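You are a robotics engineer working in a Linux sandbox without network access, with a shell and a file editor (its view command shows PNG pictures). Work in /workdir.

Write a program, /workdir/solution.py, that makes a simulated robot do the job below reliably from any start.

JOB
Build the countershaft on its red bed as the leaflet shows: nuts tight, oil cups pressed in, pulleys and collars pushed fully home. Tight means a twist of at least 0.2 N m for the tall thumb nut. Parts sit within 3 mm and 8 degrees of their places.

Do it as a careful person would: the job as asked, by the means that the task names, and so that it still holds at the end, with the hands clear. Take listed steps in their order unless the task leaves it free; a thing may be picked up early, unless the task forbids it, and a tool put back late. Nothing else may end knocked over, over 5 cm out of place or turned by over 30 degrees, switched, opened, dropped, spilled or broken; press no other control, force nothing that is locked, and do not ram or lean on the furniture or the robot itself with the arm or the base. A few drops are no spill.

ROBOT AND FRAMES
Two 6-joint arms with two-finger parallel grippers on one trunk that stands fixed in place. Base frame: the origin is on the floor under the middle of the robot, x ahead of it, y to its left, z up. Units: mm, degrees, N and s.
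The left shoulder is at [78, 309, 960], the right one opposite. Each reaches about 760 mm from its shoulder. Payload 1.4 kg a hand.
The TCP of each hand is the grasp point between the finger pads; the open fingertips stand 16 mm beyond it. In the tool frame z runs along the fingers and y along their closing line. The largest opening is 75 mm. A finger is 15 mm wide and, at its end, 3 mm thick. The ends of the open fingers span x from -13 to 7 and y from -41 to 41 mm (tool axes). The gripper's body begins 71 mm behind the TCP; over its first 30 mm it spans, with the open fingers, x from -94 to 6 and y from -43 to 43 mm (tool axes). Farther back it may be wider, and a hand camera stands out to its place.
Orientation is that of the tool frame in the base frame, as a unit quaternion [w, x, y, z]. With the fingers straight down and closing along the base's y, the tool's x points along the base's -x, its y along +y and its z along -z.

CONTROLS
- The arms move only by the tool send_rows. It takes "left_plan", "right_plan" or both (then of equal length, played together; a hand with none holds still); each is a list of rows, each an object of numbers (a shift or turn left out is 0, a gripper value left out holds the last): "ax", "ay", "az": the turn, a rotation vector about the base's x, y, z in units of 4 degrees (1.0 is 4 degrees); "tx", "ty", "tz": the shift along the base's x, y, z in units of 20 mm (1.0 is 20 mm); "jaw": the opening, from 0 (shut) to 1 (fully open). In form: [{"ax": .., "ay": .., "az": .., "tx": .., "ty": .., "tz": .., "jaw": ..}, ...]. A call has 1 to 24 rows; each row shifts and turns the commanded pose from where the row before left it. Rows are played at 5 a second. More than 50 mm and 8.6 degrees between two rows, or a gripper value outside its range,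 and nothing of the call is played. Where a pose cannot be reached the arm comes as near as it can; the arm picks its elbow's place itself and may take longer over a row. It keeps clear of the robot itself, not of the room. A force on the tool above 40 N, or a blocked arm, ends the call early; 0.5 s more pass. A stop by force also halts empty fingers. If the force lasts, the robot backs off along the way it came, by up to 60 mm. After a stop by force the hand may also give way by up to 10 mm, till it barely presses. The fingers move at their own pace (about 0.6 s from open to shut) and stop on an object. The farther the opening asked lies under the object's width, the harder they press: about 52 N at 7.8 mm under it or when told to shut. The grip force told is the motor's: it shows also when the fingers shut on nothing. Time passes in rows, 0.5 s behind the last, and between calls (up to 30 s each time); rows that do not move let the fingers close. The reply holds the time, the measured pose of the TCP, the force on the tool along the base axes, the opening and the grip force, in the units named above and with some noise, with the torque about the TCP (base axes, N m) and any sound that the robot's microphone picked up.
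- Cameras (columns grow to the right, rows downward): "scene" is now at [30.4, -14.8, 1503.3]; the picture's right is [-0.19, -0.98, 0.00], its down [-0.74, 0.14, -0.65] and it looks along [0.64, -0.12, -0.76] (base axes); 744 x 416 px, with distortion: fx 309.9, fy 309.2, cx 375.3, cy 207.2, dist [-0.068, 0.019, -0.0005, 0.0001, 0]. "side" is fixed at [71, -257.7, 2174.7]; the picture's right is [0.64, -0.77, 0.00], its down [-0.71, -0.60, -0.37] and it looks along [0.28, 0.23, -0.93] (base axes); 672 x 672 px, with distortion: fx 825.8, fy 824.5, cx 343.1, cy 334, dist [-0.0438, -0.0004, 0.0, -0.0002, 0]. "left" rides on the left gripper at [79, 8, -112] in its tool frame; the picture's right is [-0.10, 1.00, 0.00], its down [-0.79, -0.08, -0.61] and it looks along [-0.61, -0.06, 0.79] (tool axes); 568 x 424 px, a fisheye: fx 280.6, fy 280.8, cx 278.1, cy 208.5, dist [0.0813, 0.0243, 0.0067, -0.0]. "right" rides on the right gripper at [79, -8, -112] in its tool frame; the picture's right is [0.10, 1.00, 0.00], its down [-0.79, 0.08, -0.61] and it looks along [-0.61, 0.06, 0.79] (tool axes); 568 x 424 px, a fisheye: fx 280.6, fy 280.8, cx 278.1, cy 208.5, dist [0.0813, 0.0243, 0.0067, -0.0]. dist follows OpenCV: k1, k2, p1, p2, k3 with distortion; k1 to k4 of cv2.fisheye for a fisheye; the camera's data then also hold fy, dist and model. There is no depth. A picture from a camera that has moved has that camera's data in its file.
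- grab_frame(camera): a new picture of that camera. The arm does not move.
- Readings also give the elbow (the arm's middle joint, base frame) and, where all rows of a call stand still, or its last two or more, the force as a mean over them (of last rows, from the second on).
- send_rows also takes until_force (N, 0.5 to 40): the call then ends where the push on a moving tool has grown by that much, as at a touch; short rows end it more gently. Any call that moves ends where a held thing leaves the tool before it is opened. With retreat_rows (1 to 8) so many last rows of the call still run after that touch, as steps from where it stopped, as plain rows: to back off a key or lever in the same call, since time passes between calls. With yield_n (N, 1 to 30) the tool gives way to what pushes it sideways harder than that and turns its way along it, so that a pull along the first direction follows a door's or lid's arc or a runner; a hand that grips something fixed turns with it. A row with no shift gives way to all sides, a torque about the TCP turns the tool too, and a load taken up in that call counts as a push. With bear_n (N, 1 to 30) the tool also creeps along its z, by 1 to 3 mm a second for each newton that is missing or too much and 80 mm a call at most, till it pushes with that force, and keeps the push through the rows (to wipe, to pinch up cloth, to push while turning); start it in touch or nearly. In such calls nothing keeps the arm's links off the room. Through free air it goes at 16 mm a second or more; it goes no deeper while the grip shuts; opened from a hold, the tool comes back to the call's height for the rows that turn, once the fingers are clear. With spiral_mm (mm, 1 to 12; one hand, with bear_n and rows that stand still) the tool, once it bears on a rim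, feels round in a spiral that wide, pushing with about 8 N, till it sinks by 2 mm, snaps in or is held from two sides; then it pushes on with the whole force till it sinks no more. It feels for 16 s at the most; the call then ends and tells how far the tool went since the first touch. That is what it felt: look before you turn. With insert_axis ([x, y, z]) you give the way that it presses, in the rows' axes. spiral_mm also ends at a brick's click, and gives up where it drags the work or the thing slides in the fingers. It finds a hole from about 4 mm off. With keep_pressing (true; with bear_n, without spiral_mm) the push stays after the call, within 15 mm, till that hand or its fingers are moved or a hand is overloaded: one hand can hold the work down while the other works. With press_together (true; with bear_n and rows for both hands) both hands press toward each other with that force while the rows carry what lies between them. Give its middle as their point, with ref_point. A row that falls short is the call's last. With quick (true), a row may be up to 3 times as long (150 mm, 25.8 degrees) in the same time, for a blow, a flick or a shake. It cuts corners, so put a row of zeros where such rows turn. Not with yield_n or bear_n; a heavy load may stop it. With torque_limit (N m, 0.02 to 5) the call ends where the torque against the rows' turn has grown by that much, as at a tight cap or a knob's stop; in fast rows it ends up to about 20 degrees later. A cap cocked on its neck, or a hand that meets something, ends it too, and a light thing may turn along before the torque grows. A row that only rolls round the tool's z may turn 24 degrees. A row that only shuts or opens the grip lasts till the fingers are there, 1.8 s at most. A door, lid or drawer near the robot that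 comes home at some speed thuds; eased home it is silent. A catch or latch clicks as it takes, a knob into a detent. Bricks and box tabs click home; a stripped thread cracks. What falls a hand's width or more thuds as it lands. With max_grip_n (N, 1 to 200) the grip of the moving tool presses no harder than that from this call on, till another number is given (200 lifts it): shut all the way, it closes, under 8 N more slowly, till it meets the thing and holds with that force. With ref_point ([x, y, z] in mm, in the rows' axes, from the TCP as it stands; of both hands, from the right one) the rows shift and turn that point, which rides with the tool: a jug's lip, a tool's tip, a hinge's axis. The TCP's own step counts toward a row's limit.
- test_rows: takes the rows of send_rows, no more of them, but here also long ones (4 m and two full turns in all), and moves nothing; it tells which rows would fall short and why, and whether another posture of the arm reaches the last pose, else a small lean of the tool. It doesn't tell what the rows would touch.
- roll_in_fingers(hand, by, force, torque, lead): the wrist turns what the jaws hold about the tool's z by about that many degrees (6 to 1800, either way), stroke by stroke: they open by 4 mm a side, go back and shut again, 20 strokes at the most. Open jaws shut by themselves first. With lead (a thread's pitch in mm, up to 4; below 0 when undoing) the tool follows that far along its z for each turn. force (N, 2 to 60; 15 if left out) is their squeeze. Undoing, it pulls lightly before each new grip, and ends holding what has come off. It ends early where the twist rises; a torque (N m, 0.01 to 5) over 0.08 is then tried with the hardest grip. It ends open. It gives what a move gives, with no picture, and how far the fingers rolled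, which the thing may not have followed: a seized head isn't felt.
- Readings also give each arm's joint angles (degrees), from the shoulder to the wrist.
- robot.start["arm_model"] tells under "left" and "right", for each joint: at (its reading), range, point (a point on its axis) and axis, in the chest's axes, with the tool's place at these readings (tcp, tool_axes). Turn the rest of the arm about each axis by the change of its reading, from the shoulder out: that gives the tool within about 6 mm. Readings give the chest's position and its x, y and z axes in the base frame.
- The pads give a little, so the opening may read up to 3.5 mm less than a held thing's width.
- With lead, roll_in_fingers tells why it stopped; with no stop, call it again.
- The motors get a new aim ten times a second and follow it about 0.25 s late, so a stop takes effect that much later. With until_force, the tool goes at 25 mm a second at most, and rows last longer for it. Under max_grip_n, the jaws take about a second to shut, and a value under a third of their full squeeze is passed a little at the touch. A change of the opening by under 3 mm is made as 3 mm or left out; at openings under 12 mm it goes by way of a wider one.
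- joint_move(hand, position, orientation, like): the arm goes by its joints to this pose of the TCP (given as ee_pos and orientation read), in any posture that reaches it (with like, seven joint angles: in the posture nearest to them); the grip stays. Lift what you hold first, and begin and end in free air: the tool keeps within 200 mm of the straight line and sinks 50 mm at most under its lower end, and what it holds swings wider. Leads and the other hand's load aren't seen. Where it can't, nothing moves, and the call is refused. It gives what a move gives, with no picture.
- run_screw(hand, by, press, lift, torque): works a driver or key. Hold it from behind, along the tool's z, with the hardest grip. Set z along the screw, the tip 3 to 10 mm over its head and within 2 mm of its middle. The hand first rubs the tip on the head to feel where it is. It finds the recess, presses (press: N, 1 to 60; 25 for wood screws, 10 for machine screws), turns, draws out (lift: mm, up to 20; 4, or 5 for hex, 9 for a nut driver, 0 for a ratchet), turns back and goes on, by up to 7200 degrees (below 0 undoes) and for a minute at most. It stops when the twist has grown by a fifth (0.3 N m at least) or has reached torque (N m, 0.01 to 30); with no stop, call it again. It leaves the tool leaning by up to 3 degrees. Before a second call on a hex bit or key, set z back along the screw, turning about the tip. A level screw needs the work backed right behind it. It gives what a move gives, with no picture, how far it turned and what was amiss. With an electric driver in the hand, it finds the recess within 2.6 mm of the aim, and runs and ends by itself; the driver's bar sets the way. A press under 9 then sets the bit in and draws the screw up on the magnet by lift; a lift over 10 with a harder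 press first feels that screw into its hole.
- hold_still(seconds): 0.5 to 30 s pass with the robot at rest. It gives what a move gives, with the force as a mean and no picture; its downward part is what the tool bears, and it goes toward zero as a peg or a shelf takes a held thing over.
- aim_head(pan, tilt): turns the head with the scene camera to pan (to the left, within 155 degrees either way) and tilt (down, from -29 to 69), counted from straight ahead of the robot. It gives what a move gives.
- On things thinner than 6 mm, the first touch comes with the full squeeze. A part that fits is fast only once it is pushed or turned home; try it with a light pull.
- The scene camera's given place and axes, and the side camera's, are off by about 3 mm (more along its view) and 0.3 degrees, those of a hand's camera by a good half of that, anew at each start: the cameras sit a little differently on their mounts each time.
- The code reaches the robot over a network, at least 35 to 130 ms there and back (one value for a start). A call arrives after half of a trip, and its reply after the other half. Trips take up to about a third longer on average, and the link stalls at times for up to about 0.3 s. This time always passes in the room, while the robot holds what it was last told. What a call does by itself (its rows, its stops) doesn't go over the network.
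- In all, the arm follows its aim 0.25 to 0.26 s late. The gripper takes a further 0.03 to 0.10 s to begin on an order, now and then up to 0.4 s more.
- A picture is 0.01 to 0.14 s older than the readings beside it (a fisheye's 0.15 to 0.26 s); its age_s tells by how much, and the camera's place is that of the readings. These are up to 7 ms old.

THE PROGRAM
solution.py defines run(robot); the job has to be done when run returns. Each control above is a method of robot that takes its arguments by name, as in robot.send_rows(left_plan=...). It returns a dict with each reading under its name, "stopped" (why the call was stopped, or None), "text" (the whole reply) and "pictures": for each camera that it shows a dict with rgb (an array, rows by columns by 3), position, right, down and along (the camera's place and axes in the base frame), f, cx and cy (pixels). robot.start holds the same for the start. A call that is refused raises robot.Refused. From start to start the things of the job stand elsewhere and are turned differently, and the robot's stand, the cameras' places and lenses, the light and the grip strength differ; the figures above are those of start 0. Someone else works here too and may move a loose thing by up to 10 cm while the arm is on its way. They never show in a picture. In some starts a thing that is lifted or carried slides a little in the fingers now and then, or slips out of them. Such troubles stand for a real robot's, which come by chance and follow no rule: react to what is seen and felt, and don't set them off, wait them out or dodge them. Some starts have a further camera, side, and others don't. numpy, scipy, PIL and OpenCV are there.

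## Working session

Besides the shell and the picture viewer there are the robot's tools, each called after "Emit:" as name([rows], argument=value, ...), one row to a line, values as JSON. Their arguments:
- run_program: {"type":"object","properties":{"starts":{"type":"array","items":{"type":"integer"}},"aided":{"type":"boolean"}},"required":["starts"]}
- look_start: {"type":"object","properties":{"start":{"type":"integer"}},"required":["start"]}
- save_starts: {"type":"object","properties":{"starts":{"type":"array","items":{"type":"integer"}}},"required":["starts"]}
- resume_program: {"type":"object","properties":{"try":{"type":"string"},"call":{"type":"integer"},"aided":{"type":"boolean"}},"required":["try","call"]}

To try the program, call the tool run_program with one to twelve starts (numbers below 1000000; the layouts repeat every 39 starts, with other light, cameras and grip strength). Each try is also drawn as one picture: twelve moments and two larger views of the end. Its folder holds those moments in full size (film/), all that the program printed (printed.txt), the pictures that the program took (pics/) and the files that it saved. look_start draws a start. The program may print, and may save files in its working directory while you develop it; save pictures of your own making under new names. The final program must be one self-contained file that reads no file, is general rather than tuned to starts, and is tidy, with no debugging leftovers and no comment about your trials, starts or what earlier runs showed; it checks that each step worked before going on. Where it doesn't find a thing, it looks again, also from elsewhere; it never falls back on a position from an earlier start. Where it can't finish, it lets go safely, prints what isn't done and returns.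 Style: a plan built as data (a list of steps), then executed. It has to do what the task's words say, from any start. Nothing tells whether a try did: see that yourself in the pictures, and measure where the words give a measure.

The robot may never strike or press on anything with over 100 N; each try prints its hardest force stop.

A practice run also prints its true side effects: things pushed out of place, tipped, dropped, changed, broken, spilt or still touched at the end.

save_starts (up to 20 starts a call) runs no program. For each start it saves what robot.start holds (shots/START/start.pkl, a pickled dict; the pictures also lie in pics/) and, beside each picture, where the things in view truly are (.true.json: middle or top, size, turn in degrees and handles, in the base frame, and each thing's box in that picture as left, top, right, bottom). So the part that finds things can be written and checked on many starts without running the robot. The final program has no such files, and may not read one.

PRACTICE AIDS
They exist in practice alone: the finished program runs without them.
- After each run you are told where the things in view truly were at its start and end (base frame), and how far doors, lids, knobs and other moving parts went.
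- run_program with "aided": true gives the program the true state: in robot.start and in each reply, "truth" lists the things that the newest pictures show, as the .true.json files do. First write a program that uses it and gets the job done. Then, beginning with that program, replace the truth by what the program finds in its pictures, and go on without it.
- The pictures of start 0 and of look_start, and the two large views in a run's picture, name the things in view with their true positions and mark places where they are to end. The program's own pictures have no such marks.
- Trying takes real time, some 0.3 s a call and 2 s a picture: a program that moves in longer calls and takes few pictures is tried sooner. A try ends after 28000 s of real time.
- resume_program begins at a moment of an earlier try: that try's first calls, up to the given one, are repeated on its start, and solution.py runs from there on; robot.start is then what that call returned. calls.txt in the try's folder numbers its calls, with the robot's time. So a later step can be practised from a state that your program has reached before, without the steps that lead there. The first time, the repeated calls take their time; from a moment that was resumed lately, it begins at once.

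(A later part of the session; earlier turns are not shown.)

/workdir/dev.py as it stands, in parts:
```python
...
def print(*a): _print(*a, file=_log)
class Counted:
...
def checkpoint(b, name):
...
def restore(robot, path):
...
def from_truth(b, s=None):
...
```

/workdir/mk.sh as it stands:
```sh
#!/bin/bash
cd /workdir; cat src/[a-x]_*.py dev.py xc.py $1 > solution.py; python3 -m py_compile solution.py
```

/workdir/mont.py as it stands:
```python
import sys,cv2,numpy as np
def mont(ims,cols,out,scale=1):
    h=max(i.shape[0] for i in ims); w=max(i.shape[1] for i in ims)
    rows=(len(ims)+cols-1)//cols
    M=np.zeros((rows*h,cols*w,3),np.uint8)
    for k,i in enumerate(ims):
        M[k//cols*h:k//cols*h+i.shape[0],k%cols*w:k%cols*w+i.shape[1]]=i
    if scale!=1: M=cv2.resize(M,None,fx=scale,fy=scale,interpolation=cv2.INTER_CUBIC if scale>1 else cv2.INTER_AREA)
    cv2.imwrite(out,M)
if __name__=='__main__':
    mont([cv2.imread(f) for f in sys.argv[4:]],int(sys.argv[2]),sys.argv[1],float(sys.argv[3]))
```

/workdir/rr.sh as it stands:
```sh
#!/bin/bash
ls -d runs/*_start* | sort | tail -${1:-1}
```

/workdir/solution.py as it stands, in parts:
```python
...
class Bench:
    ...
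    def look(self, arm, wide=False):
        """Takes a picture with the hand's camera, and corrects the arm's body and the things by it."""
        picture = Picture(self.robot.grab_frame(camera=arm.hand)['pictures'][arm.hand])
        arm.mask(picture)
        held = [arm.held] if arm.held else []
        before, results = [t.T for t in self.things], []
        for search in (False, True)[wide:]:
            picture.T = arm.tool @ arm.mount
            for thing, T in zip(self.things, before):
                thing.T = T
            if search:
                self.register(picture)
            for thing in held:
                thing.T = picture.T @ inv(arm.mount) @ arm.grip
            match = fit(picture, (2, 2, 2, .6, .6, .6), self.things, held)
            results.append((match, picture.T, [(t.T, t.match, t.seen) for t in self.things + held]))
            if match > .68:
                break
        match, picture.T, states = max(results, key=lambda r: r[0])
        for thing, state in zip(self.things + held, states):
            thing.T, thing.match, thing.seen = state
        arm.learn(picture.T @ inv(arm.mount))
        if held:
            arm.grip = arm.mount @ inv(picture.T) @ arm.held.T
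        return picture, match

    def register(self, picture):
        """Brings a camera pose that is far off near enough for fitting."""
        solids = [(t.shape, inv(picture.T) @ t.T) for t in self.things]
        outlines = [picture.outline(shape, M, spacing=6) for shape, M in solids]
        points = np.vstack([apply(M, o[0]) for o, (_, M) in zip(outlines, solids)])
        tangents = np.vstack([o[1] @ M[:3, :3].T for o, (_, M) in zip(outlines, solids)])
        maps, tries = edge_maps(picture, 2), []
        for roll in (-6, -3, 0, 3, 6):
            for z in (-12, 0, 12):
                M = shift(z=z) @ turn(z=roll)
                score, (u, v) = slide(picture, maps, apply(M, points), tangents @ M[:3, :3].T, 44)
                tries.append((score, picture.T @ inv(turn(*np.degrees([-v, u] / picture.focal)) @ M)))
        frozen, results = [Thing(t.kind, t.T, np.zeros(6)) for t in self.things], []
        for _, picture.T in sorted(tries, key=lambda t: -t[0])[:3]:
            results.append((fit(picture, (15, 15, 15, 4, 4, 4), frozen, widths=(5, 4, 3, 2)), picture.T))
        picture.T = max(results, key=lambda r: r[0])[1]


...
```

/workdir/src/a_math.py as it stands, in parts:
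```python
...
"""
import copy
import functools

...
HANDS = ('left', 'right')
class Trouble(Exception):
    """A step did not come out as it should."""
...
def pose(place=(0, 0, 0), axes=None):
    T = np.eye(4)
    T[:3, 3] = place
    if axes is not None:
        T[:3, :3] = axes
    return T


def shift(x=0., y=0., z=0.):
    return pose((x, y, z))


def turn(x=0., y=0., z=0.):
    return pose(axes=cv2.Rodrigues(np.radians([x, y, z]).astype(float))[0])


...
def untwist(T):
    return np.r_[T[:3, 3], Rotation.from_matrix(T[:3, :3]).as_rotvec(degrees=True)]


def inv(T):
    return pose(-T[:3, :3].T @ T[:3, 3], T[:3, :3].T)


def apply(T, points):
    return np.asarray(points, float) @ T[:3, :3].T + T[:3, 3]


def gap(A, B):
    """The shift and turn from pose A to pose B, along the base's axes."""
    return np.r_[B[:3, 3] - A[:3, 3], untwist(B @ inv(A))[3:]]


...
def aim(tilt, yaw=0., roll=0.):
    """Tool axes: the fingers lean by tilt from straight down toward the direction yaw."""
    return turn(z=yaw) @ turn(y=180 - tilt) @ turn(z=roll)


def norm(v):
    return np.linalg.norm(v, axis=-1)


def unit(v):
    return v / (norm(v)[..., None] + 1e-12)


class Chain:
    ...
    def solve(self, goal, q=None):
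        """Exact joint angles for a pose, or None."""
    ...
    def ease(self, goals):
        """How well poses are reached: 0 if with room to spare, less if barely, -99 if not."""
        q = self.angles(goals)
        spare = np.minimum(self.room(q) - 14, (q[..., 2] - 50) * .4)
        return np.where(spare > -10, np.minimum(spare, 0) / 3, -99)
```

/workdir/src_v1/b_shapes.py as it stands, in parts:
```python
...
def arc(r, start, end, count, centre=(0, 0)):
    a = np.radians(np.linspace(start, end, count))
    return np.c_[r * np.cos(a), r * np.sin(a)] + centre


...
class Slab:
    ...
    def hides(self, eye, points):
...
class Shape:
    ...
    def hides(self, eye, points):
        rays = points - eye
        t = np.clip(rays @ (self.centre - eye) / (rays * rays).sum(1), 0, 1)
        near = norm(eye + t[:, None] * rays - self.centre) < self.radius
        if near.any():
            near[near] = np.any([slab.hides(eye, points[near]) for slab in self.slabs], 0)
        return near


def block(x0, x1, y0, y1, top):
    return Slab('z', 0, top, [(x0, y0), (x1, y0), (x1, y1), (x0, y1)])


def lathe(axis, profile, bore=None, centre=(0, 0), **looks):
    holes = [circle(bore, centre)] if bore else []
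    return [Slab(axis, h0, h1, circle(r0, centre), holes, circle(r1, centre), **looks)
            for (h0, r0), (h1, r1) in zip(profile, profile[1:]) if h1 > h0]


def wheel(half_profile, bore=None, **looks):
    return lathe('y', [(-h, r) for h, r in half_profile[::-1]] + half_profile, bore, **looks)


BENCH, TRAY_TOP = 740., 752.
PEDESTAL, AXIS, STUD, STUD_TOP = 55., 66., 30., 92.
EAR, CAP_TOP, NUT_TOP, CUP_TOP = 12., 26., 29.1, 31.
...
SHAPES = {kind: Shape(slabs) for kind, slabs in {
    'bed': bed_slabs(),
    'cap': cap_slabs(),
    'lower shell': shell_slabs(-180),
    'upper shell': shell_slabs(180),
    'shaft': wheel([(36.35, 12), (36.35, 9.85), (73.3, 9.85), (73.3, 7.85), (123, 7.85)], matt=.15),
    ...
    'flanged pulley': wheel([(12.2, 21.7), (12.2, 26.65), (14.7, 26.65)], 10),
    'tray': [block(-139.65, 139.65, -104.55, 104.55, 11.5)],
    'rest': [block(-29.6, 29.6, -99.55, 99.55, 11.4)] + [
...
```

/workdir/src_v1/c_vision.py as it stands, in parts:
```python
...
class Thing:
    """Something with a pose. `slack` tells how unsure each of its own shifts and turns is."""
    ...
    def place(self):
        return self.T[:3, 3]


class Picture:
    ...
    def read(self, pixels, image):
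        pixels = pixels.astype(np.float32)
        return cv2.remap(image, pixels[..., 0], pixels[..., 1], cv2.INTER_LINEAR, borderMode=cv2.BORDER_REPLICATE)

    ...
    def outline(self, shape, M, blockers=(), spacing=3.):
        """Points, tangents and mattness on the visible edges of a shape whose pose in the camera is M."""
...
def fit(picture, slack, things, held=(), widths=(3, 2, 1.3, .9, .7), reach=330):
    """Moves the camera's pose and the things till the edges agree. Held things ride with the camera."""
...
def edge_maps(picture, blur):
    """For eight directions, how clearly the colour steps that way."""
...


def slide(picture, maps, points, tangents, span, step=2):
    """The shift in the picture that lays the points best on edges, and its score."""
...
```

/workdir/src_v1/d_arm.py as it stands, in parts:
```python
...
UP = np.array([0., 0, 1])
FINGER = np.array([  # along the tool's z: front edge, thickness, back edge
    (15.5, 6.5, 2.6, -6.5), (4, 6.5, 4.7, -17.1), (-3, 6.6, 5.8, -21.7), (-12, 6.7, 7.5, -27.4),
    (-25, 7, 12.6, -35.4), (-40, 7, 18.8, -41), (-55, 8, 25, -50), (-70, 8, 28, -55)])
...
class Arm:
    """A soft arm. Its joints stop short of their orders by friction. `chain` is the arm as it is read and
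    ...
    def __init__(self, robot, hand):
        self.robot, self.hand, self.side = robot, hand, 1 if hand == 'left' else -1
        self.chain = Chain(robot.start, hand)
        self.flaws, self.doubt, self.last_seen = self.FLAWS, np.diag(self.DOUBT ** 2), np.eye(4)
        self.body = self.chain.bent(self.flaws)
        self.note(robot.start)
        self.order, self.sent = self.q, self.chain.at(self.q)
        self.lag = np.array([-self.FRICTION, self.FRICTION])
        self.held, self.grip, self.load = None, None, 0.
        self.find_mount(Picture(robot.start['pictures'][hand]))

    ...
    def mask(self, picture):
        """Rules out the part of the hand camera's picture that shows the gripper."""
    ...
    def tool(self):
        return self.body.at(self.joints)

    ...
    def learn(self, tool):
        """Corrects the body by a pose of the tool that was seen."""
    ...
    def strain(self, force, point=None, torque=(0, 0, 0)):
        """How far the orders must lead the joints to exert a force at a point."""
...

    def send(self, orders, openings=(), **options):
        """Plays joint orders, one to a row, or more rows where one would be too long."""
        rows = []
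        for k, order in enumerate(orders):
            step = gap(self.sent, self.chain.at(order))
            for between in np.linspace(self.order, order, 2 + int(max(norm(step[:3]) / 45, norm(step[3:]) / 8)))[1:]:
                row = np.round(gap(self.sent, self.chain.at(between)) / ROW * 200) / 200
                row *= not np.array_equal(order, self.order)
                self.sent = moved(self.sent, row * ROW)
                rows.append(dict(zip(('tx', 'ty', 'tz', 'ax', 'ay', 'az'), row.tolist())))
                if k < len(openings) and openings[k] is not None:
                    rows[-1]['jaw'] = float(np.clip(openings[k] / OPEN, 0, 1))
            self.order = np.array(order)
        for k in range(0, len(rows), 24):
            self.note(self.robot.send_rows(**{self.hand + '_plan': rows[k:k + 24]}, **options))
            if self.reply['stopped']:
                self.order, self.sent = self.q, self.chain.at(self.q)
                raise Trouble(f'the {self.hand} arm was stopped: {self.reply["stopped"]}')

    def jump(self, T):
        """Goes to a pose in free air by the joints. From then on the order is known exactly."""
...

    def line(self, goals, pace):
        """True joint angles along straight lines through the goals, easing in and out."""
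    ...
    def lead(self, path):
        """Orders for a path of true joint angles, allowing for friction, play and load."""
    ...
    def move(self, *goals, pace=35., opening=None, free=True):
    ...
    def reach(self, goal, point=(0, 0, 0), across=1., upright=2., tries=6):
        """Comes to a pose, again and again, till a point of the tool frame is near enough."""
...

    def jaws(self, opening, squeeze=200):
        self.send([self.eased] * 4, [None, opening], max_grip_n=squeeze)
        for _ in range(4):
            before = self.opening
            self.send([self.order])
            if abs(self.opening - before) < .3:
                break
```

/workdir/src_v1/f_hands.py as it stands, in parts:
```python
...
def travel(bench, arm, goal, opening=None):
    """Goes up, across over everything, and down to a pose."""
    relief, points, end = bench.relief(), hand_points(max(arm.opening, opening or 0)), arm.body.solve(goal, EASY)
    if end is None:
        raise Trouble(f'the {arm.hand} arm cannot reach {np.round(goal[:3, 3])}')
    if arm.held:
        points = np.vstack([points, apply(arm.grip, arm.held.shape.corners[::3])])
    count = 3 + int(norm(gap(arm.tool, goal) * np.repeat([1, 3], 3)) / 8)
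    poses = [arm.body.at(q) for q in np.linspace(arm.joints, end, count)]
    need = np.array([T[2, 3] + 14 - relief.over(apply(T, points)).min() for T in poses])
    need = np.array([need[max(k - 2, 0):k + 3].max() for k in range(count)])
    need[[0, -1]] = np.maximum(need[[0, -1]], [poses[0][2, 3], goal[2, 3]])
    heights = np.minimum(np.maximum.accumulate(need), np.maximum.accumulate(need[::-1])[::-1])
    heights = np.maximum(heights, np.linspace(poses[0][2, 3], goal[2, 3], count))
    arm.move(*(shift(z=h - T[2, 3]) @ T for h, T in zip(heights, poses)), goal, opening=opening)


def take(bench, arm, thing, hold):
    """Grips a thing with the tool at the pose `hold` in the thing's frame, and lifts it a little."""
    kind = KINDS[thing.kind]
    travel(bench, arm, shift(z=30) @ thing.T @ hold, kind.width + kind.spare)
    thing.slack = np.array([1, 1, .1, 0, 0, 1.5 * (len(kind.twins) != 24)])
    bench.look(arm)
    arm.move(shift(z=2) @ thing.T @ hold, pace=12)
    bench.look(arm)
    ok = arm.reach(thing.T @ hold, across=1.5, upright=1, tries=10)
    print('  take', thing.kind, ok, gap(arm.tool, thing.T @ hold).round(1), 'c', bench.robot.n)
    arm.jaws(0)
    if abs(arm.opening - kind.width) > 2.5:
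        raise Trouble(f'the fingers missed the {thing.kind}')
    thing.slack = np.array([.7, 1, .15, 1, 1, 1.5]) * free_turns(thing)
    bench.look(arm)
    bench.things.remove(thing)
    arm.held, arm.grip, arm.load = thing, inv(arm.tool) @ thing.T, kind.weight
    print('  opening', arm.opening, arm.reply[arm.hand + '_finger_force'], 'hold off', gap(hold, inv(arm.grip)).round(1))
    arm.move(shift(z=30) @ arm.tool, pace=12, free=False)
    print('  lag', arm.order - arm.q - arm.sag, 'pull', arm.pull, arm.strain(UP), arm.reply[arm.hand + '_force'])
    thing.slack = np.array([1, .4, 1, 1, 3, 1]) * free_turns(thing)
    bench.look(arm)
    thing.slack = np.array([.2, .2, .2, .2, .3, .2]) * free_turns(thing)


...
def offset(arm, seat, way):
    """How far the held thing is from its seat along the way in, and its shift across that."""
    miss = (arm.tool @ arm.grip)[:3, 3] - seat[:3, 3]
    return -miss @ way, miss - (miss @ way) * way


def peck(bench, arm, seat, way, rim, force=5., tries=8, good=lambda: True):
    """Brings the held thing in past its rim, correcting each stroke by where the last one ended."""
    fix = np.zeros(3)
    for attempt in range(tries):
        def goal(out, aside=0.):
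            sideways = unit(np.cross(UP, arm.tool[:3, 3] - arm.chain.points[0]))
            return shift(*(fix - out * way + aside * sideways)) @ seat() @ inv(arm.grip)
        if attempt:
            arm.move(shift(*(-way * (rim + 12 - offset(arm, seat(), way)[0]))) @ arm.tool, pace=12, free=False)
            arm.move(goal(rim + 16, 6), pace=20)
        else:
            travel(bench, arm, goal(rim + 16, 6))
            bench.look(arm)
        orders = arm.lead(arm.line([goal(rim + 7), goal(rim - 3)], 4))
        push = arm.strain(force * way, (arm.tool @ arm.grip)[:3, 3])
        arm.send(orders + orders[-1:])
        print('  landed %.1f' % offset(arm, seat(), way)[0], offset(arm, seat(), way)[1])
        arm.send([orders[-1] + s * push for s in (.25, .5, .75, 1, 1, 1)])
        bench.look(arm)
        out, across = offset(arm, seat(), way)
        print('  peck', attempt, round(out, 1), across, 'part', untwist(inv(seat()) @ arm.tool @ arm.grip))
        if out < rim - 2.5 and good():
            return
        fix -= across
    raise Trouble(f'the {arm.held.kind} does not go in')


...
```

```bash
cd /workdir; python3 - <<'E'
p='src/b_shapes.py'; s=open(p).read()
s=s.replace('''            near[near] = np.any([slab.hides(eye, points[near]) for slab in self.slabs], 0)
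        return near
''','''            near[near] = np.any([slab.hides(eye, points[near]) for slab in self.slabs], 0)
        return near

    @functools.cached_property
    def field(self):
        """The corner of a grid of 1 mm round the solid, and the distance to the solid in each cell."""
        low = np.floor(self.corners.min(0)) - 16
        empty = np.ones(np.ptp(self.corners, axis=0).astype(int) + 34, bool)
        for slab in self.slabs:
            cells, corner = empty.transpose(slab.order), low[slab.order]
            cut = np.zeros(cells.shape[1::-1], np.uint8)
            cv2.fillPoly(cut, [np.round(loop - corner[:2]).astype(np.int32) for loop in slab.loops], 1)
            cells[cut.T > 0, round(slab.low - corner[2]):round(slab.high - corner[2]) + 1] = False
        return low, ndimage.distance_transform_edt(empty).astype(np.float32)

    def distance(self, points):
        low, cells = self.field
        index = np.clip(points - low + .5, 0, np.array(cells.shape) - 1).astype(int)
        return cells[index[..., 0], index[..., 1], index[..., 2]]
''')
s=s.replace('''    'tray': [''','''    'chocks': [block(-15, 15, -9, 9, 4)],
    'tray': [''')
open(p,'w').write(s)

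p='src/a_math.py'; s=open(p).read()
s=s.replace('''def apply(T, points):
    return np.asarray(points, float) @ T[:3, :3].T + T[:3, 3]
''','''def apply(T, points):
    return np.asarray(points, float) @ T[..., :3, :3].swapaxes(-1, -2) + (T[:, None, :3, 3] if T.ndim > 2 else T[:3, 3])
''').replace("import copy\n","import collections\nimport copy\n")
open(p,'w').write(s)

p='src/d_arm.py'; s=open(p).read()
old=s[s.index('    def jaws(self'):]
s=s.replace(old,'''    def jaws(self, opening):
        self.send([self.eased] * 4, [None, None, None, opening])

    def press(self, force, point, shares=(.25, .5, .75, 1, 1, 1), start=None):
        """Pushes with a point of the hand, rising to the force by shares."""
        start, push = self.order if start is None else start, self.strain(force, point)
        self.send([start + share * push for share in shares])
''')
s=s.replace("def send(self, orders, openings=(), **options):","def send(self, orders, openings=()):").replace("rows[k:k + 24]}, **options))","rows[k:k + 24]}))")
open(p,'w').write(s)
E
cat > src/e_world.py <<'E'


# ---------------------------------------------------------------- the bench as it is known

STILL = (.15, .15, 0, 0, 0, .1)


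class Relief:
    """How high things stand over the bench, with a margin round them."""
    CORNER, SIZE = np.array([300, -620]), (1300, 600)

    def __init__(self, things):
        heights = np.full(self.SIZE, BENCH, np.float32)
        faces = [face for t in things for slab in t.shape.slabs for face in slab.faces(t.T)]
        for corners in sorted(faces, key=lambda c: c[:, 2].max()):
            cv2.fillConvexPoly(heights, np.round(corners[:, :2] - self.CORNER).astype(np.int32), corners[:, 2].max())
        self.heights = cv2.dilate(heights, cv2.getStructuringElement(cv2.MORPH_ELLIPSE, (13, 13)))

    def under(self, points):
        u, v = np.clip(np.round(points[:, :2] - self.CORNER), 0, np.array(self.SIZE[::-1]) - 1).astype(int).T
        return self.heights[v, u]


class Bench:
    def __init__(self, robot):
        self.robot = robot
        self.arms = {hand: Arm(robot, hand) for hand in HANDS}
        self.things, self.fixtures = [], []

    def distance(self, points, without=None):
        """How far points are from the bench's top and the things on it, up to 15."""
        near = np.minimum(points[..., 2] - BENCH, 15)
        low, high = points.reshape(-1, 3).min(0), points.reshape(-1, 3).max(0)
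        for thing in self.things + self.fixtures:
            middle = apply(thing.T, thing.shape.centre)
            if thing is not without and norm(middle - np.clip(middle, low, high)) < thing.shape.radius + 15:
                near = np.minimum(near, thing.shape.distance(apply(inv(thing.T), points)))
        return near

    def look(self, arm, wide=False):
        """Takes a picture with the hand's camera, and corrects the arm's body and the things by it."""
        picture = Picture(self.robot.grab_frame(camera=arm.hand)['pictures'][arm.hand])
        arm.mask(picture)
        held = [arm.held] if arm.held else []
        before, results = [t.T for t in self.things], []
        for search in (False, True)[wide:]:
            picture.T = arm.tool @ arm.mount
            for thing, T in zip(self.things, before):
                thing.T = T
            if search:
                self.register(picture)
            for thing in held:
                thing.T = picture.T @ inv(arm.mount) @ arm.grip
            match = fit(picture, (2, 2, 2, .6, .6, .6), self.things, held)
            results.append((match, picture.T, [(t.T, t.match, t.seen) for t in self.things + held]))
            if match > .68:
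                break
        match, picture.T, states = max(results, key=lambda r: r[0])
        for thing, state in zip(self.things + held, states):
            thing.T, thing.match, thing.seen = state
        arm.learn(picture.T @ inv(arm.mount))
        if held:
            arm.grip = arm.mount @ inv(picture.T) @ arm.held.T
        return picture, match

    def register(self, picture):
        """Brings a camera pose that is far off near enough for fitting."""
        solids = [(t.shape, inv(picture.T) @ t.T) for t in self.things]
        outlines = [picture.outline(shape, M, spacing=6) for shape, M in solids]
        points = np.vstack([apply(M, o[0]) for o, (_, M) in zip(outlines, solids)])
        tangents = np.vstack([o[1] @ M[:3, :3].T for o, (_, M) in zip(outlines, solids)])
        maps, tries = edge_maps(picture, 2), []
        for roll in (-6, -3, 0, 3, 6):
            for z in (-12, 0, 12):
                M = shift(z=z) @ turn(z=roll)
                score, (u, v) = slide(picture, maps, apply(M, points), tangents @ M[:3, :3].T, 44)
                tries.append((score, picture.T @ inv(turn(*np.degrees([-v, u] / picture.focal)) @ M)))
        frozen, results = [Thing(t.kind, t.T, np.zeros(6)) for t in self.things], []
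        for _, picture.T in sorted(tries, key=lambda t: -t[0])[:3]:
            results.append((fit(picture, (15, 15, 15, 4, 4, 4), frozen, widths=(5, 4, 3, 2)), picture.T))
        picture.T = max(results, key=lambda r: r[0])[1]

    def seek(self, picture, thing, poses):
        """Puts a thing at that one of the poses, refined, which the picture bears out best."""
        maps, camera = edge_maps(picture, 1.5), inv(picture.T)
        others = [Thing(t.kind, t.T, np.zeros(6)) for t in self.things
                  if t is not thing and norm(t.place - thing.place) < t.shape.radius + 70]
        blockers, scores = [(t.shape, camera @ t.T) for t in others], []
        for M in camera @ np.array(poses):
            points, tangents, _ = picture.outline(thing.shape, M, blockers, 4)
            scores.append(len(points) and slide(picture, maps, apply(M, points), tangents @ M[:3, :3].T, 0)[0]
                          * len(points) / (len(points) + 10))
        tries = [Thing(thing.kind, poses[k], thing.slack) for k in np.argsort(scores)[-3:]]
        for trial in tries:
            fit(picture, np.zeros(6), others + [trial], widths=(2, 1.3, .9, .7))
        best = max(tries, key=lambda t: t.match * t.seen / (t.seen + 10))
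        thing.T, thing.match, thing.seen = best.T, best.match, best.seen
E
cat > src/f_holds.py <<'E'


# ---------------------------------------------------------------- how the parts are held

TIP, SPARE = 16., 14.
TILTS = range(20, 63, 3)
Hold = collections.namedtuple('Hold', 'cost width T')
Kind = collections.namedtuple('Kind', 'weight twins holds')


def hand_points(opening):
    """Points on the fingers, the gripper's body, the camera and the wrist, and the berth that each needs."""
    at = np.r_[np.linspace(0, 2, 7), np.linspace(2.3, 7, 10)]
    z, front, thickness, back = (np.interp(at, range(len(FINGER)), column) for column in FINGER.T)
    fingers = [np.c_[front + share * (back - front), side * (opening / 2 + t * thickness), z]
               for side in (-1, 1) for share, t in ((0, 0), (0, 1), (.5, 0), (.5, .7), (1, 0), (1, .4))]
    body = np.array(np.meshgrid(np.linspace(-94, 6, 7), np.linspace(-43, 43, 7), (-71, -100))).reshape(3, -1).T
    camera = np.array(np.meshgrid((55, 75, 95), (-28, -10, 10, 28), (-102, -135))).reshape(3, -1).T
    wrist = [np.c_[arc(45, 0, 330, 12, (-44, 0)), np.full(12, z)] for z in (-135, -170, -205)]
    points = np.vstack([*fingers, body, camera, *wrist])
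    return points, np.interp(points[:, 2], (-71, -20), (5, 0))


def pinch(tip, axes, short=0.):
    """The tool's pose with its fingertips so far short of a point."""
    return shift(*tip) @ axes @ shift(z=-TIP - short)


def about(axis, count):
    return np.array([turn(**{axis: a}) for a in np.arange(count) * 360 / count])


def by_faces(width, tip, short, ways=(0,)):
    return [Hold(t / 10, width, pinch(tip, aim(t, yaw), short)) for t in TILTS for yaw in ways]


def by_head(width, height):
    return [Hold(t / 10, width, turn(z=yaw) @ pinch((3, 0, height), aim(t))) for t in TILTS for yaw in range(-75, 76, 15)]


def by_rim(width, outward, cost):
    leans = [(0, 180), (10, 180), (20, 180), (30, 180), (15, 0), (30, 0), (45, 0)]
    return [Hold(cost + abs(round_) / 20, width, pinch((0, outward, 0), turn(y=round_) @ aim(lean, -90, roll), -4))
            for round_ in range(-90, 91, 10) for lean, roll in leans]


WHEEL = (about('y', 36)[:, None] @ about('z', 2)).reshape(-1, 4, 4)
KINDS = {
    'lower shell': Kind(.3, about('z', 2), by_faces(34.8, (1, 0, -13), 0)),
    'upper shell': Kind(.3, about('z', 2), by_faces(34.8, (0, 0, 0), 13.2)),
    'cap': Kind(1.2, about('z', 2), by_faces(28, (0, 0, 0), 19.5)),
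    'shaft': Kind(5, WHEEL, [Hold((t + lean / 2) / 10, 24, pinch((0, 0, 0), turn(y=-t) @ aim(lean, yaw), -8))
                             for t in range(0, 46, 5) for lean in range(0, 46, 15) for yaw in (-90, 90)]),
    'nut': Kind(.4, about('z', 24), by_head(24.6, 19)),
    'oil cup': Kind(.2, about('z', 24), by_head(16.5, 16)),
    'spacer': Kind(.3, WHEEL, by_rim(26, 2, 0)),
    'collar': Kind(.5, WHEEL, by_faces(12, (0, 0, 0), 9.8, (0, 180))),
    'vee pulley': Kind(1, WHEEL, by_faces(19.6, (0, 0, 0), 11.5, (0, 180))),
    'flanged pulley': Kind(2, WHEEL, by_faces(29.6, (0, 0, 0), 11.5, (0, 180))),
}


def free_turns(thing):
    """Which of a thing's shifts and turns can be told from its looks."""
    count = len(KINDS[thing.kind].twins)
    return np.array([1, 1, 1, 1, count < 30, count != 24])


def rate(bench, arm, poses, openings, wanted, entry, without=None):
    """Scores tool poses by the arm's ease there and at the shift `entry`, and by the hand's berth up to `wanted`."""
    scores = np.minimum(arm.body.ease(poses), arm.body.ease(shift(*entry) @ poses))
    for opening in np.unique(openings):
        rows = (scores > -99) & (openings == opening)
        if rows.any():
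            points, berth = hand_points(opening)
            clear = (bench.distance(apply(poses[rows], points), without) - berth).min(1)
            scores[rows] += np.where(clear > 0, 2 * np.minimum(clear - wanted, 0), -99)
    return scores


def choose_hold(bench, arm, thing, seat, entry):
    """The hold that best suits both the part where it lies and its seat: score, hold and the part's twin pose."""
    kind, best = KINDS[thing.kind], (-50, None, None)
    costs, widths, holds = (np.array(column) for column in zip(*kind.holds))
    there = rate(bench, arm, seat @ holds, widths + 4, 2, entry, thing) - costs
    here = (thing.T @ kind.twins)[:, None] @ holds
    swing = np.degrees(np.arccos(np.clip(((here * (seat @ holds))[..., :3, :3].sum((2, 3)) - 1) / 2, -1, 1)))
    hopes = np.where(here[..., 2, 2] < -.4, there - swing / 40, -99)
    bounds = hopes + arm.body.ease(here)
    ranked = np.argsort(-bounds, axis=None)
    for first in range(0, len(ranked), 100):
        twin, k = np.unravel_index(ranked[first:first + 100], hopes.shape)
        if bounds[twin[0], k[0]] <= best[0]:
            break
        scores = hopes[twin, k] + rate(bench, arm, here[twin, k], widths[k] + SPARE, 4, 70 * UP, thing)
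        n = scores.argmax()
        if scores[n] > best[0]:
            best = scores[n], kind.holds[k[n]], thing.T @ kind.twins[twin[n]]
    return best
E
cat > src/g_moves.py <<'E'


# ---------------------------------------------------------------- taking and placing

def travel(bench, arm, goal, opening=None):
    """Goes up, across over everything, and down to a pose."""
    relief, end = Relief(bench.things), arm.body.solve(goal)
    if end is None:
        raise Trouble(f'the {arm.hand} arm cannot reach {np.round(goal[:3, 3])}')
    points = hand_points(max(arm.opening, opening or 0))[0]
    if arm.held:
        points = np.vstack([points, apply(arm.grip, arm.held.shape.corners[::3])])
    count = 3 + int(norm(gap(arm.tool, goal) * np.repeat([1, 3], 3)) / 8)
    poses = np.array([arm.body.at(q) for q in np.linspace(arm.joints, end, count)])
    need = poses[:, 2, 3] + 14 + [(relief.under(p) - p[:, 2]).max() for p in apply(poses, points)]
    need = ndimage.maximum_filter1d(need, 5, mode='nearest')
    need[[0, -1]] = np.maximum(need[[0, -1]], poses[[0, -1], 2, 3])
    heights = np.minimum(np.maximum.accumulate(need), np.maximum.accumulate(need[::-1])[::-1])
    poses[:, 2, 3] = np.maximum(heights, np.linspace(poses[0, 2, 3], goal[2, 3], count))
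    arm.move(*poses, goal, opening=opening)


def park(bench, arm):
    travel(bench, arm, shift(390, 400 * arm.side, 930) @ aim(15))


def take(bench, arm, thing, hold):
    """Grips a thing and lifts it a little."""
    travel(bench, arm, thing.T @ hold.T @ shift(z=-35), hold.width + SPARE)
    thing.slack = np.array([1, 1, .1, 0, 0, 1.5]) * free_turns(thing)
    bench.look(arm)
    arm.move(thing.T @ hold.T @ shift(z=-2.5), pace=12)
    bench.look(arm)
    ok = arm.reach(thing.T @ hold.T, across=1.5, upright=1, tries=10)
    print('  take', thing.kind, ok, gap(arm.tool, thing.T @ hold.T).round(1), 'c', bench.robot.n)  #D
    arm.jaws(0)
    if abs(arm.opening - hold.width) > 2.5:
        raise Trouble(f'the fingers missed the {thing.kind}')
    thing.slack = np.array([.7, 1, .15, 1, 1, 1.5]) * free_turns(thing)
    bench.look(arm)
    bench.things.remove(thing)
    arm.held, arm.grip, arm.load = thing, inv(arm.tool) @ thing.T, KINDS[thing.kind].weight
    print('  opening', arm.opening, arm.reply[arm.hand + '_finger_force'], 'hold off', gap(hold.T, inv(arm.grip)).round(1))  #D
    arm.move(shift(z=30) @ arm.tool, pace=12, free=False)
    thing.slack = np.array([1, .4, 1, 1, 3, 1]) * free_turns(thing)
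    bench.look(arm)
    thing.slack = np.array([.2, .2, .2, .2, .3, .2]) * free_turns(thing)


def offset(arm, seat, way):
    """How far the held thing is from its seat along the way in, and its shift across that."""
    miss = (arm.tool @ arm.grip)[:3, 3] - seat[:3, 3]
    return -miss @ way, miss - (miss @ way) * way


def peck(bench, arm, seat, way, rim, force=5., tries=8):
    """Brings the held thing in past its rim, correcting each stroke by where the last one ended."""
    fix = np.zeros(3)

    def goal(out, aside=0.):
        sideways = unit(np.cross(UP, arm.tool[:3, 3] - arm.chain.points[0]))
        return shift(*(fix - out * way + aside * sideways)) @ seat() @ inv(arm.grip)
    for attempt in range(tries):
        if attempt:
            arm.move(shift(*(-way * (rim + 12 - offset(arm, seat(), way)[0]))) @ arm.tool, pace=12, free=False)
            arm.move(goal(rim + 16, 6), pace=20)
        else:
            travel(bench, arm, goal(rim + 16, 6))
            bench.look(arm)
        orders = arm.lead(arm.line([goal(rim + 7), goal(rim - 3)], 4))
        arm.send(orders + orders[-1:])
        print('  landed %.1f' % offset(arm, seat(), way)[0], offset(arm, seat(), way)[1])  #D
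        arm.press(force * way, (arm.tool @ arm.grip)[:3, 3])
        bench.look(arm)
        out, across = offset(arm, seat(), way)
        print('  peck', attempt, round(out, 1), across, 'part', untwist(inv(seat()) @ arm.tool @ arm.grip))  #D
        if out < rim - 2.5:
            return
        fix -= across
    raise Trouble(f'the {arm.held.kind} does not go in')


def let_go(bench, arm, spare=10):
    thing, arm.load = arm.held, 0.
    thing.T = arm.tool @ arm.grip
    arm.jaws(arm.opening + spare)
    arm.held = None
    bench.things.append(thing)
    arm.move(arm.tool @ shift(z=-35), pace=12, free=False)


def pokes(kind):
    """Poses in a ring's frame with a fingertip on its outer face at either side of the shaft, and their costs."""
    face = shift(y=SHAPES[kind].corners[:, 1].max())
    leans = [(lean, 180, 6.5) for lean in (10, 20, 30, 40)] + [(lean, 0, -6.5) for lean in (50, 60)]
    return zip(*[(abs(round_) / 20 + (lean == 10), face @ turn(y=round_) @ aim(lean, -90, roll) @ shift(-edge, 0, -TIP))
                 for round_ in range(-90, 91, 10) for lean, roll, edge in leans])


def push_home(bench, ring, home, force):
    """Pushes a ring along the shaft with the fingertips."""
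    opening, way = min(ring.shape.corners[:, 0].max() + 7.5, 30), -home()[:3, 1]
    costs, poses = map(np.array, pokes(ring.kind))
    arms, out = list(bench.arms.values()), (home()[:3, 3] - ring.place) @ way
    scores = [rate(bench, arm, home() @ poses, np.full(len(poses), opening), 1, -(out + 10) * way, ring) - costs for arm in arms]
    n, k = np.unravel_index(np.argmax(scores), np.shape(scores))
    arm = arms[n]
    print('  push', arm.hand, np.max(scores), (home() @ poses[k])[:3, :3].T.ravel(), out)  #D
    travel(bench, arm, home() @ shift(y=out + 8) @ poses[k] @ shift(z=-30), opening)
    bench.look(arm)
    arm.move(home() @ shift(y=out + 8) @ poses[k], pace=12)
    bench.look(arm)
    arm.reach(home() @ shift(y=out + 4) @ poses[k], (0, 0, TIP), upright=1.5)
    arm.move(home() @ poses[k], pace=8, free=False)
    base = arm.eased  #D
    for F in (4, 8, 12, 16, 20, 25, 30):  #D
        o = base + arm.strain(F * way, (arm.tool @ shift(z=TIP))[:3, 3]); arm.send([(arm.order + o) / 2, o, o, o])  #D
        print(F, untwist(inv(home()) @ arm.tool @ inv(poses[k])), arm.reply[arm.hand + '_force'])  #D
    arm.send([(arm.order + arm.q) / 2, arm.q])
    arm.move(shift(*(-8 * way)) @ arm.tool, shift(*(-8 * way)) @ arm.tool @ shift(z=-30), pace=12, free=False)
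    picture, _ = bench.look(arm)
    ring.slack = np.array([.2, 1, .2, .5, 0, .5])
    bench.seek(picture, ring, [home() @ shift(y=y) for y in np.arange(-2, out + 3, 1.5)])
    print('  pushed', ring.match, untwist(inv(home()) @ ring.T))  #D
    ring.slack = np.full(6, .1) * free_turns(ring)
    return arm
E
cat > xc.py <<'E'
def find(b,kind,side): return [t for t in b.things if t.kind==kind and (t.place[1]-30)*side>120][0]
def setup(robot):
    b=Bench(Counted(robot)); from_truth(b)
    for a in b.arms.values():
        a.jump(shift(420,30+300*a.side,960)@aim(10)); a.move(shift(560,30+230*a.side,900)@aim(30)); b.look(a,True); b.look(a)
        a.move(shift(480,30+130*a.side,900)@aim(25,-20*a.side)); b.look(a,True); park(b,a)
    for t in b.things: t.slack=np.array(STILL)*(np.array(t.slack)>0)
    b.bed.slack=np.array([.3,.3,0,0,0,.2])
    return b
def resync(b):
    for a in b.arms.values(): a.jump(a.chain.at(a.q))
def truth(b,a,name):
    r=b.robot.last.get('truth') or []; r=r['things'] if isinstance(r,dict) else r
    return [(x['centre'],x['yaw'],x['tilt']) for x in r if name in x['name'] and x['centre'][2]>783]
E
cat > x7.py <<'E'
def run(robot):
    bx=[t for t in robot.start['truth'] if 'bed' in t['name']] if robot.start.get('truth') else None
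    b=restore(robot,'/workdir/runs/015_start%d/cap.ck'%CK); resync(b)
    b.fixtures=[Thing('chocks',shift(*t.place[:2],752),np.zeros(6)) for t in b.things if t.kind in ('spacer','collar','vee pulley','flanged pulley')]
    for kind,side,half,home,stop in (('flanged pulley',-1,14.8,88.2,98),('collar',-1,6,109,118),('spacer',1,5,78.4,82),('vee pulley',1,9.8,93.3,104),('collar',1,6,109.2,118)):
        a=b.arms['left' if side>0 else 'right']; end=lambda y:b.shaft.T@turn(z=90-90*side)@shift(0,y,0); way=-end(0)[:3,1]
        p=find(b,kind,side); seat=lambda:end(124+half-6)
        sc,hold,p.T=choose_hold(b,a,p,end(stop),-(124+half+20-stop)*way); print('==',kind,sc,(p.T@hold.T)[:3,2],(end(stop)@hold.T)[:3,2])
        take(b,a,p,hold)
        peck(b,a,seat,way,6,force=3,tries=6)
        a.move(end(stop)@inv(a.grip),pace=8,free=False); b.look(a); print(untwist(inv(end(stop))@a.tool@a.grip),truth(b,a,kind[:3]))
        let_go(b,a,7); p.slack=np.array([.2,1,.2,.5,0,.5]); pic,_=b.look(a); b.seek(pic,p,[end(y) for y in np.arange(home-2,135,1.5)]); print(p.match,untwist(inv(end(home))@p.T),truth(b,a,kind[:3]))
        p.slack=np.full(6,.1)*free_turns(p)
        checkpoint(b,kind[:3]+str(side))
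        a=push_home(b,p,lambda:end(home),20); print(truth(b,a,kind[:3]),truth(b,a,'stepped'),truth(b,a,'bed')); park(b,a)
CK=2
E
./mk.sh x7.py
```

```text
(no output)
```

Emit:
resume_program(try="015_start2", call=202, aided=true)

```text
start 2: the program crashed; ended at 348 s after 52 calls; force stops 0; side effects: none; picture: runs/023_start2/film.png
truly, at the start (base frame, mm): countershaft bed middle [620.0, 20.0, 786.0], turned -84.0 degrees; bearing shell middle [465.0, 212.0, 765.0], turned -90.0 degrees; bearing shell middle [530.0, 212.0, 761.0], turned -90.0 degrees; bearing cap middle [615.0, 212.0, 765.0], turned -90.0 degrees; bearing shell middle [465.0, -152.0, 765.0], turned -90.0 degrees; bearing shell middle [530.0, -152.0, 761.0], turned -90.0 degrees; bearing cap middle [615.0, -152.0, 765.0], turned -90.0 degrees; stepped countershaft middle [492.0, 29.0, 774.0], turned -79.0 degrees; brass spacer ring middle [465.0, 348.0, 765.0], turned -90.0 degrees; vee pulley middle [551.0, 348.0, 781.0], turned -90.0 degrees; black stop collar middle [636.0, 348.0, 767.0], turned -90.0 degrees; flanged belt pulley middle [499.0, -288.0, 779.0], turned -90.0 degrees; black stop collar middle [600.0, -288.0, 767.0], turned -90.0 degrees; tall thumb nut middle [465.0, 280.0, 766.0], turned -90.0 degrees; tall thumb nut middle [530.0, 280.0, 766.0], turned -90.0 degrees; oil cup middle [615.0, 280.0, 769.0], turned -90.0 degrees
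truly, at the end (base frame, mm): countershaft bed middle [620.0, 20.0, 786.0], turned -84.0 degrees; bearing shell middle [615.0, 75.0, 797.0], turned -84.0 degrees; bearing shell middle [613.0, 75.0, 814.0], turned -84.0 degrees; bearing cap middle [614.0, 75.0, 819.0], turned -84.0 degrees; bearing shell middle [626.0, -34.0, 797.0], turned -84.0 degrees; bearing shell middle [623.0, -35.0, 814.0], turned -84.0 degrees; bearing cap middle [625.0, -35.0, 819.0], turned -84.0 degrees; stepped countershaft middle [619.0, 21.0, 805.0], turned -84.0 degrees; brass spacer ring middle [465.0, 348.0, 765.0], turned -90.0 degrees; vee pulley middle [551.0, 348.0, 781.0], turned -90.0 degrees; black stop collar middle [636.0, 348.0, 767.0], turned -90.0 degrees; flanged belt pulley middle [628.0, -67.0, 805.0], turned -84.0 degrees; black stop collar middle [600.0, -288.0, 767.0], turned -90.0 degrees; tall thumb nut middle [465.0, 280.0, 766.0], turned -90.0 degrees; tall thumb nut middle [530.0, 280.0, 766.0], turned -90.0 degrees; oil cup middle [615.0, 280.0, 769.0], turned -90.0 degrees
Traceback (most recent call last):
  File "solution.py", line 1325, in run
    sc,hold,p.T=choose_hold(b,a,p,end(stop),-(124+half+20-stop)*way); print('==',kind,sc,(p.T@hold.T)[:3,2],(end(stop)@hold.T)[:3,2])
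                                                                                              ^^^^^^
AttributeError: 'NoneType' object has no attribute 'T'
```

```bash
cd /workdir; cut -c1-220 $(./rr.sh)/log.txt
```

```text
== flanged pulley -3.639334610254778 [ 0.57  0.   -0.82] [ 0.57  0.06 -0.82]
  look 63 c206 r m0.74 d [ 0.9 -1.   0.7 -0.1 -0.  -0.1] p -1.0
  look 64 c208 r m0.73 d [ 0.3  0.2 -0.   0.1  0.1 -0. ] p 1.0
  take flanged pulley True [ 0.   0.4 -0.   0.2 -0.3  0.1] c 210
  look 65 c212 r m0.73 d [-0.1 -0.1 -0.3 -0.   0.  -0. ] p -1.0
  opening 29.9 54.0 hold off [ 0.5  0.3 -0.3 -0.2 -0.4  0.2]
  look 66 c214 r m0.74 d [-0.3  0.5  0.   0.1 -0.   0.1] p -1.0 held 0.64 [ 1.8  0.1  0.4 -0.1 -0.  -0.7]
  look 67 c216 r m0.66 d [ 0.5 -0.2 -0.7 -0.1  0.2  0.1] p 1.0 held 0.57 [ 0.3 -0.2  0.2 -0.2  0.   0.1]
  landed 6.3 [ -8.42  -0.84 -10.44]
  look 68 c219 r m0.66 d [ 0.1 -1.5 -0.1 -0.2 -0.1 -0.1] p 1.0 held 0.63 [ 0.2 -0.   0.1 -0.   0.  -0. ]
  peck 0 4.8 [-8.16 -0.81 -9.56] part [ 8.2   4.79 -9.56  0.49 -1.96 -0.16]
  landed 6.2 [2.56 0.26 2.45]
  look 69 c224 r m0.67 d [-0.2 -0.4 -0.4 -0.  -0.1 -0.1] p 1.0 held 0.68 [ 0.1  0.1 -0.  -0.1  0.   0.1]
  peck 1 5.0 [2.27 0.23 2.22] part [-2.28  4.99  2.22  0.35 -1.52 -0.13]
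  landed 5.0 [-0.24 -0.02  0.17]
  look 70 c229 r m0.69 d [ 0.   0.8  0.7  0.1 -0.1  0.1] p 1.0 held 0.67 [ 0.  -0.1 -0.  -0.1  0.   0.3]
  peck 2 -10.8 [-1.26 -0.13 -1.73] part [  1.29 -10.81  -1.72  -1.34  -1.49   1.27]
  look 71 c231 r m0.66 d [-0.2  0.8 -0.1  0.2 -0.   0.2] p 1.0 held 0.72 [ 0.1  0.1  0.  -0.1  0.   0.1]
[ 1.12  3.39 -2.38  0.47 -0.27 -0.29] [([629.0, -81.0, 805.0], -85.0, 1)]
  look 72 c234 r m0.69 d [-0.  -0.3  0.2 -0.  -0.1 -0. ] p 1.0
0.6663524900324669 [ 0.22 13.33 -0.18  0.27 -0.   -0.28] [([629.0, -81.0, 805.0], -85.0, 2)]
CHECKPOINT fla-1 call 234 clock 313.0
  push right -1.0 [ 0.32 -0.62 -0.72 -0.94 -0.09 -0.34  0.15  0.78 -0.61] 13.327775043651178
  look 73 c237 r m0.68 d [-0.4  1.2 -1.2 -0.3  0.3  0. ] p -1.0
  look 74 c239 r m0.69 d [ 0.3 -0.5 -0.  -0.1  0.  -0.1] p 1.0
4 [-0.79 -0.13 -0.93  0.33  0.42  0.05] [3.6, -3.4, -0.2]
8 [-0.08 -1.54 -0.9   0.09  0.3   0.22] [1.4, -6.4, -0.1]
12 [-0.72 -3.36  0.09 -0.16  0.74  0.44] [2.8, -11.8, -0.1]
16 [-0.39 -4.72  1.1  -0.32  0.62  0.52] [0.5, -15.3, 0.3]
20 [-1.7  -6.    2.91 -0.58  0.97  0.57] [2.1, -18.3, -0.1]
25 [-2.66 -7.68  3.46 -0.82  1.46  0.7 ] [2.4, -21.7, 0.1]
30 [-3.18 -9.4   4.55 -1.07  1.78  0.78] [4.9, -27.3, -0.2]
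  look 75 c252 r m0.62 d [ 0.1  0.2 -0.7  0.3 -0.   0.1] p -1.0
  pushed 0.7860550140922676 [-0.33  2.23  0.11  0.63  0.    0.26]
[([628.0, -67.0, 805.0], -84.0, 0)] [([619.0, 21.0, 805.0], -84.0, 7)] [([620.0, 20.0, 786.0], -84.0, 0)]
```

```bash
cd /workdir; R=$(./rr.sh); python3 mont.py v/m.jpg 2 0.55 $R/o7{0,2,4,5}.jpg
```

```text
(no output)
```

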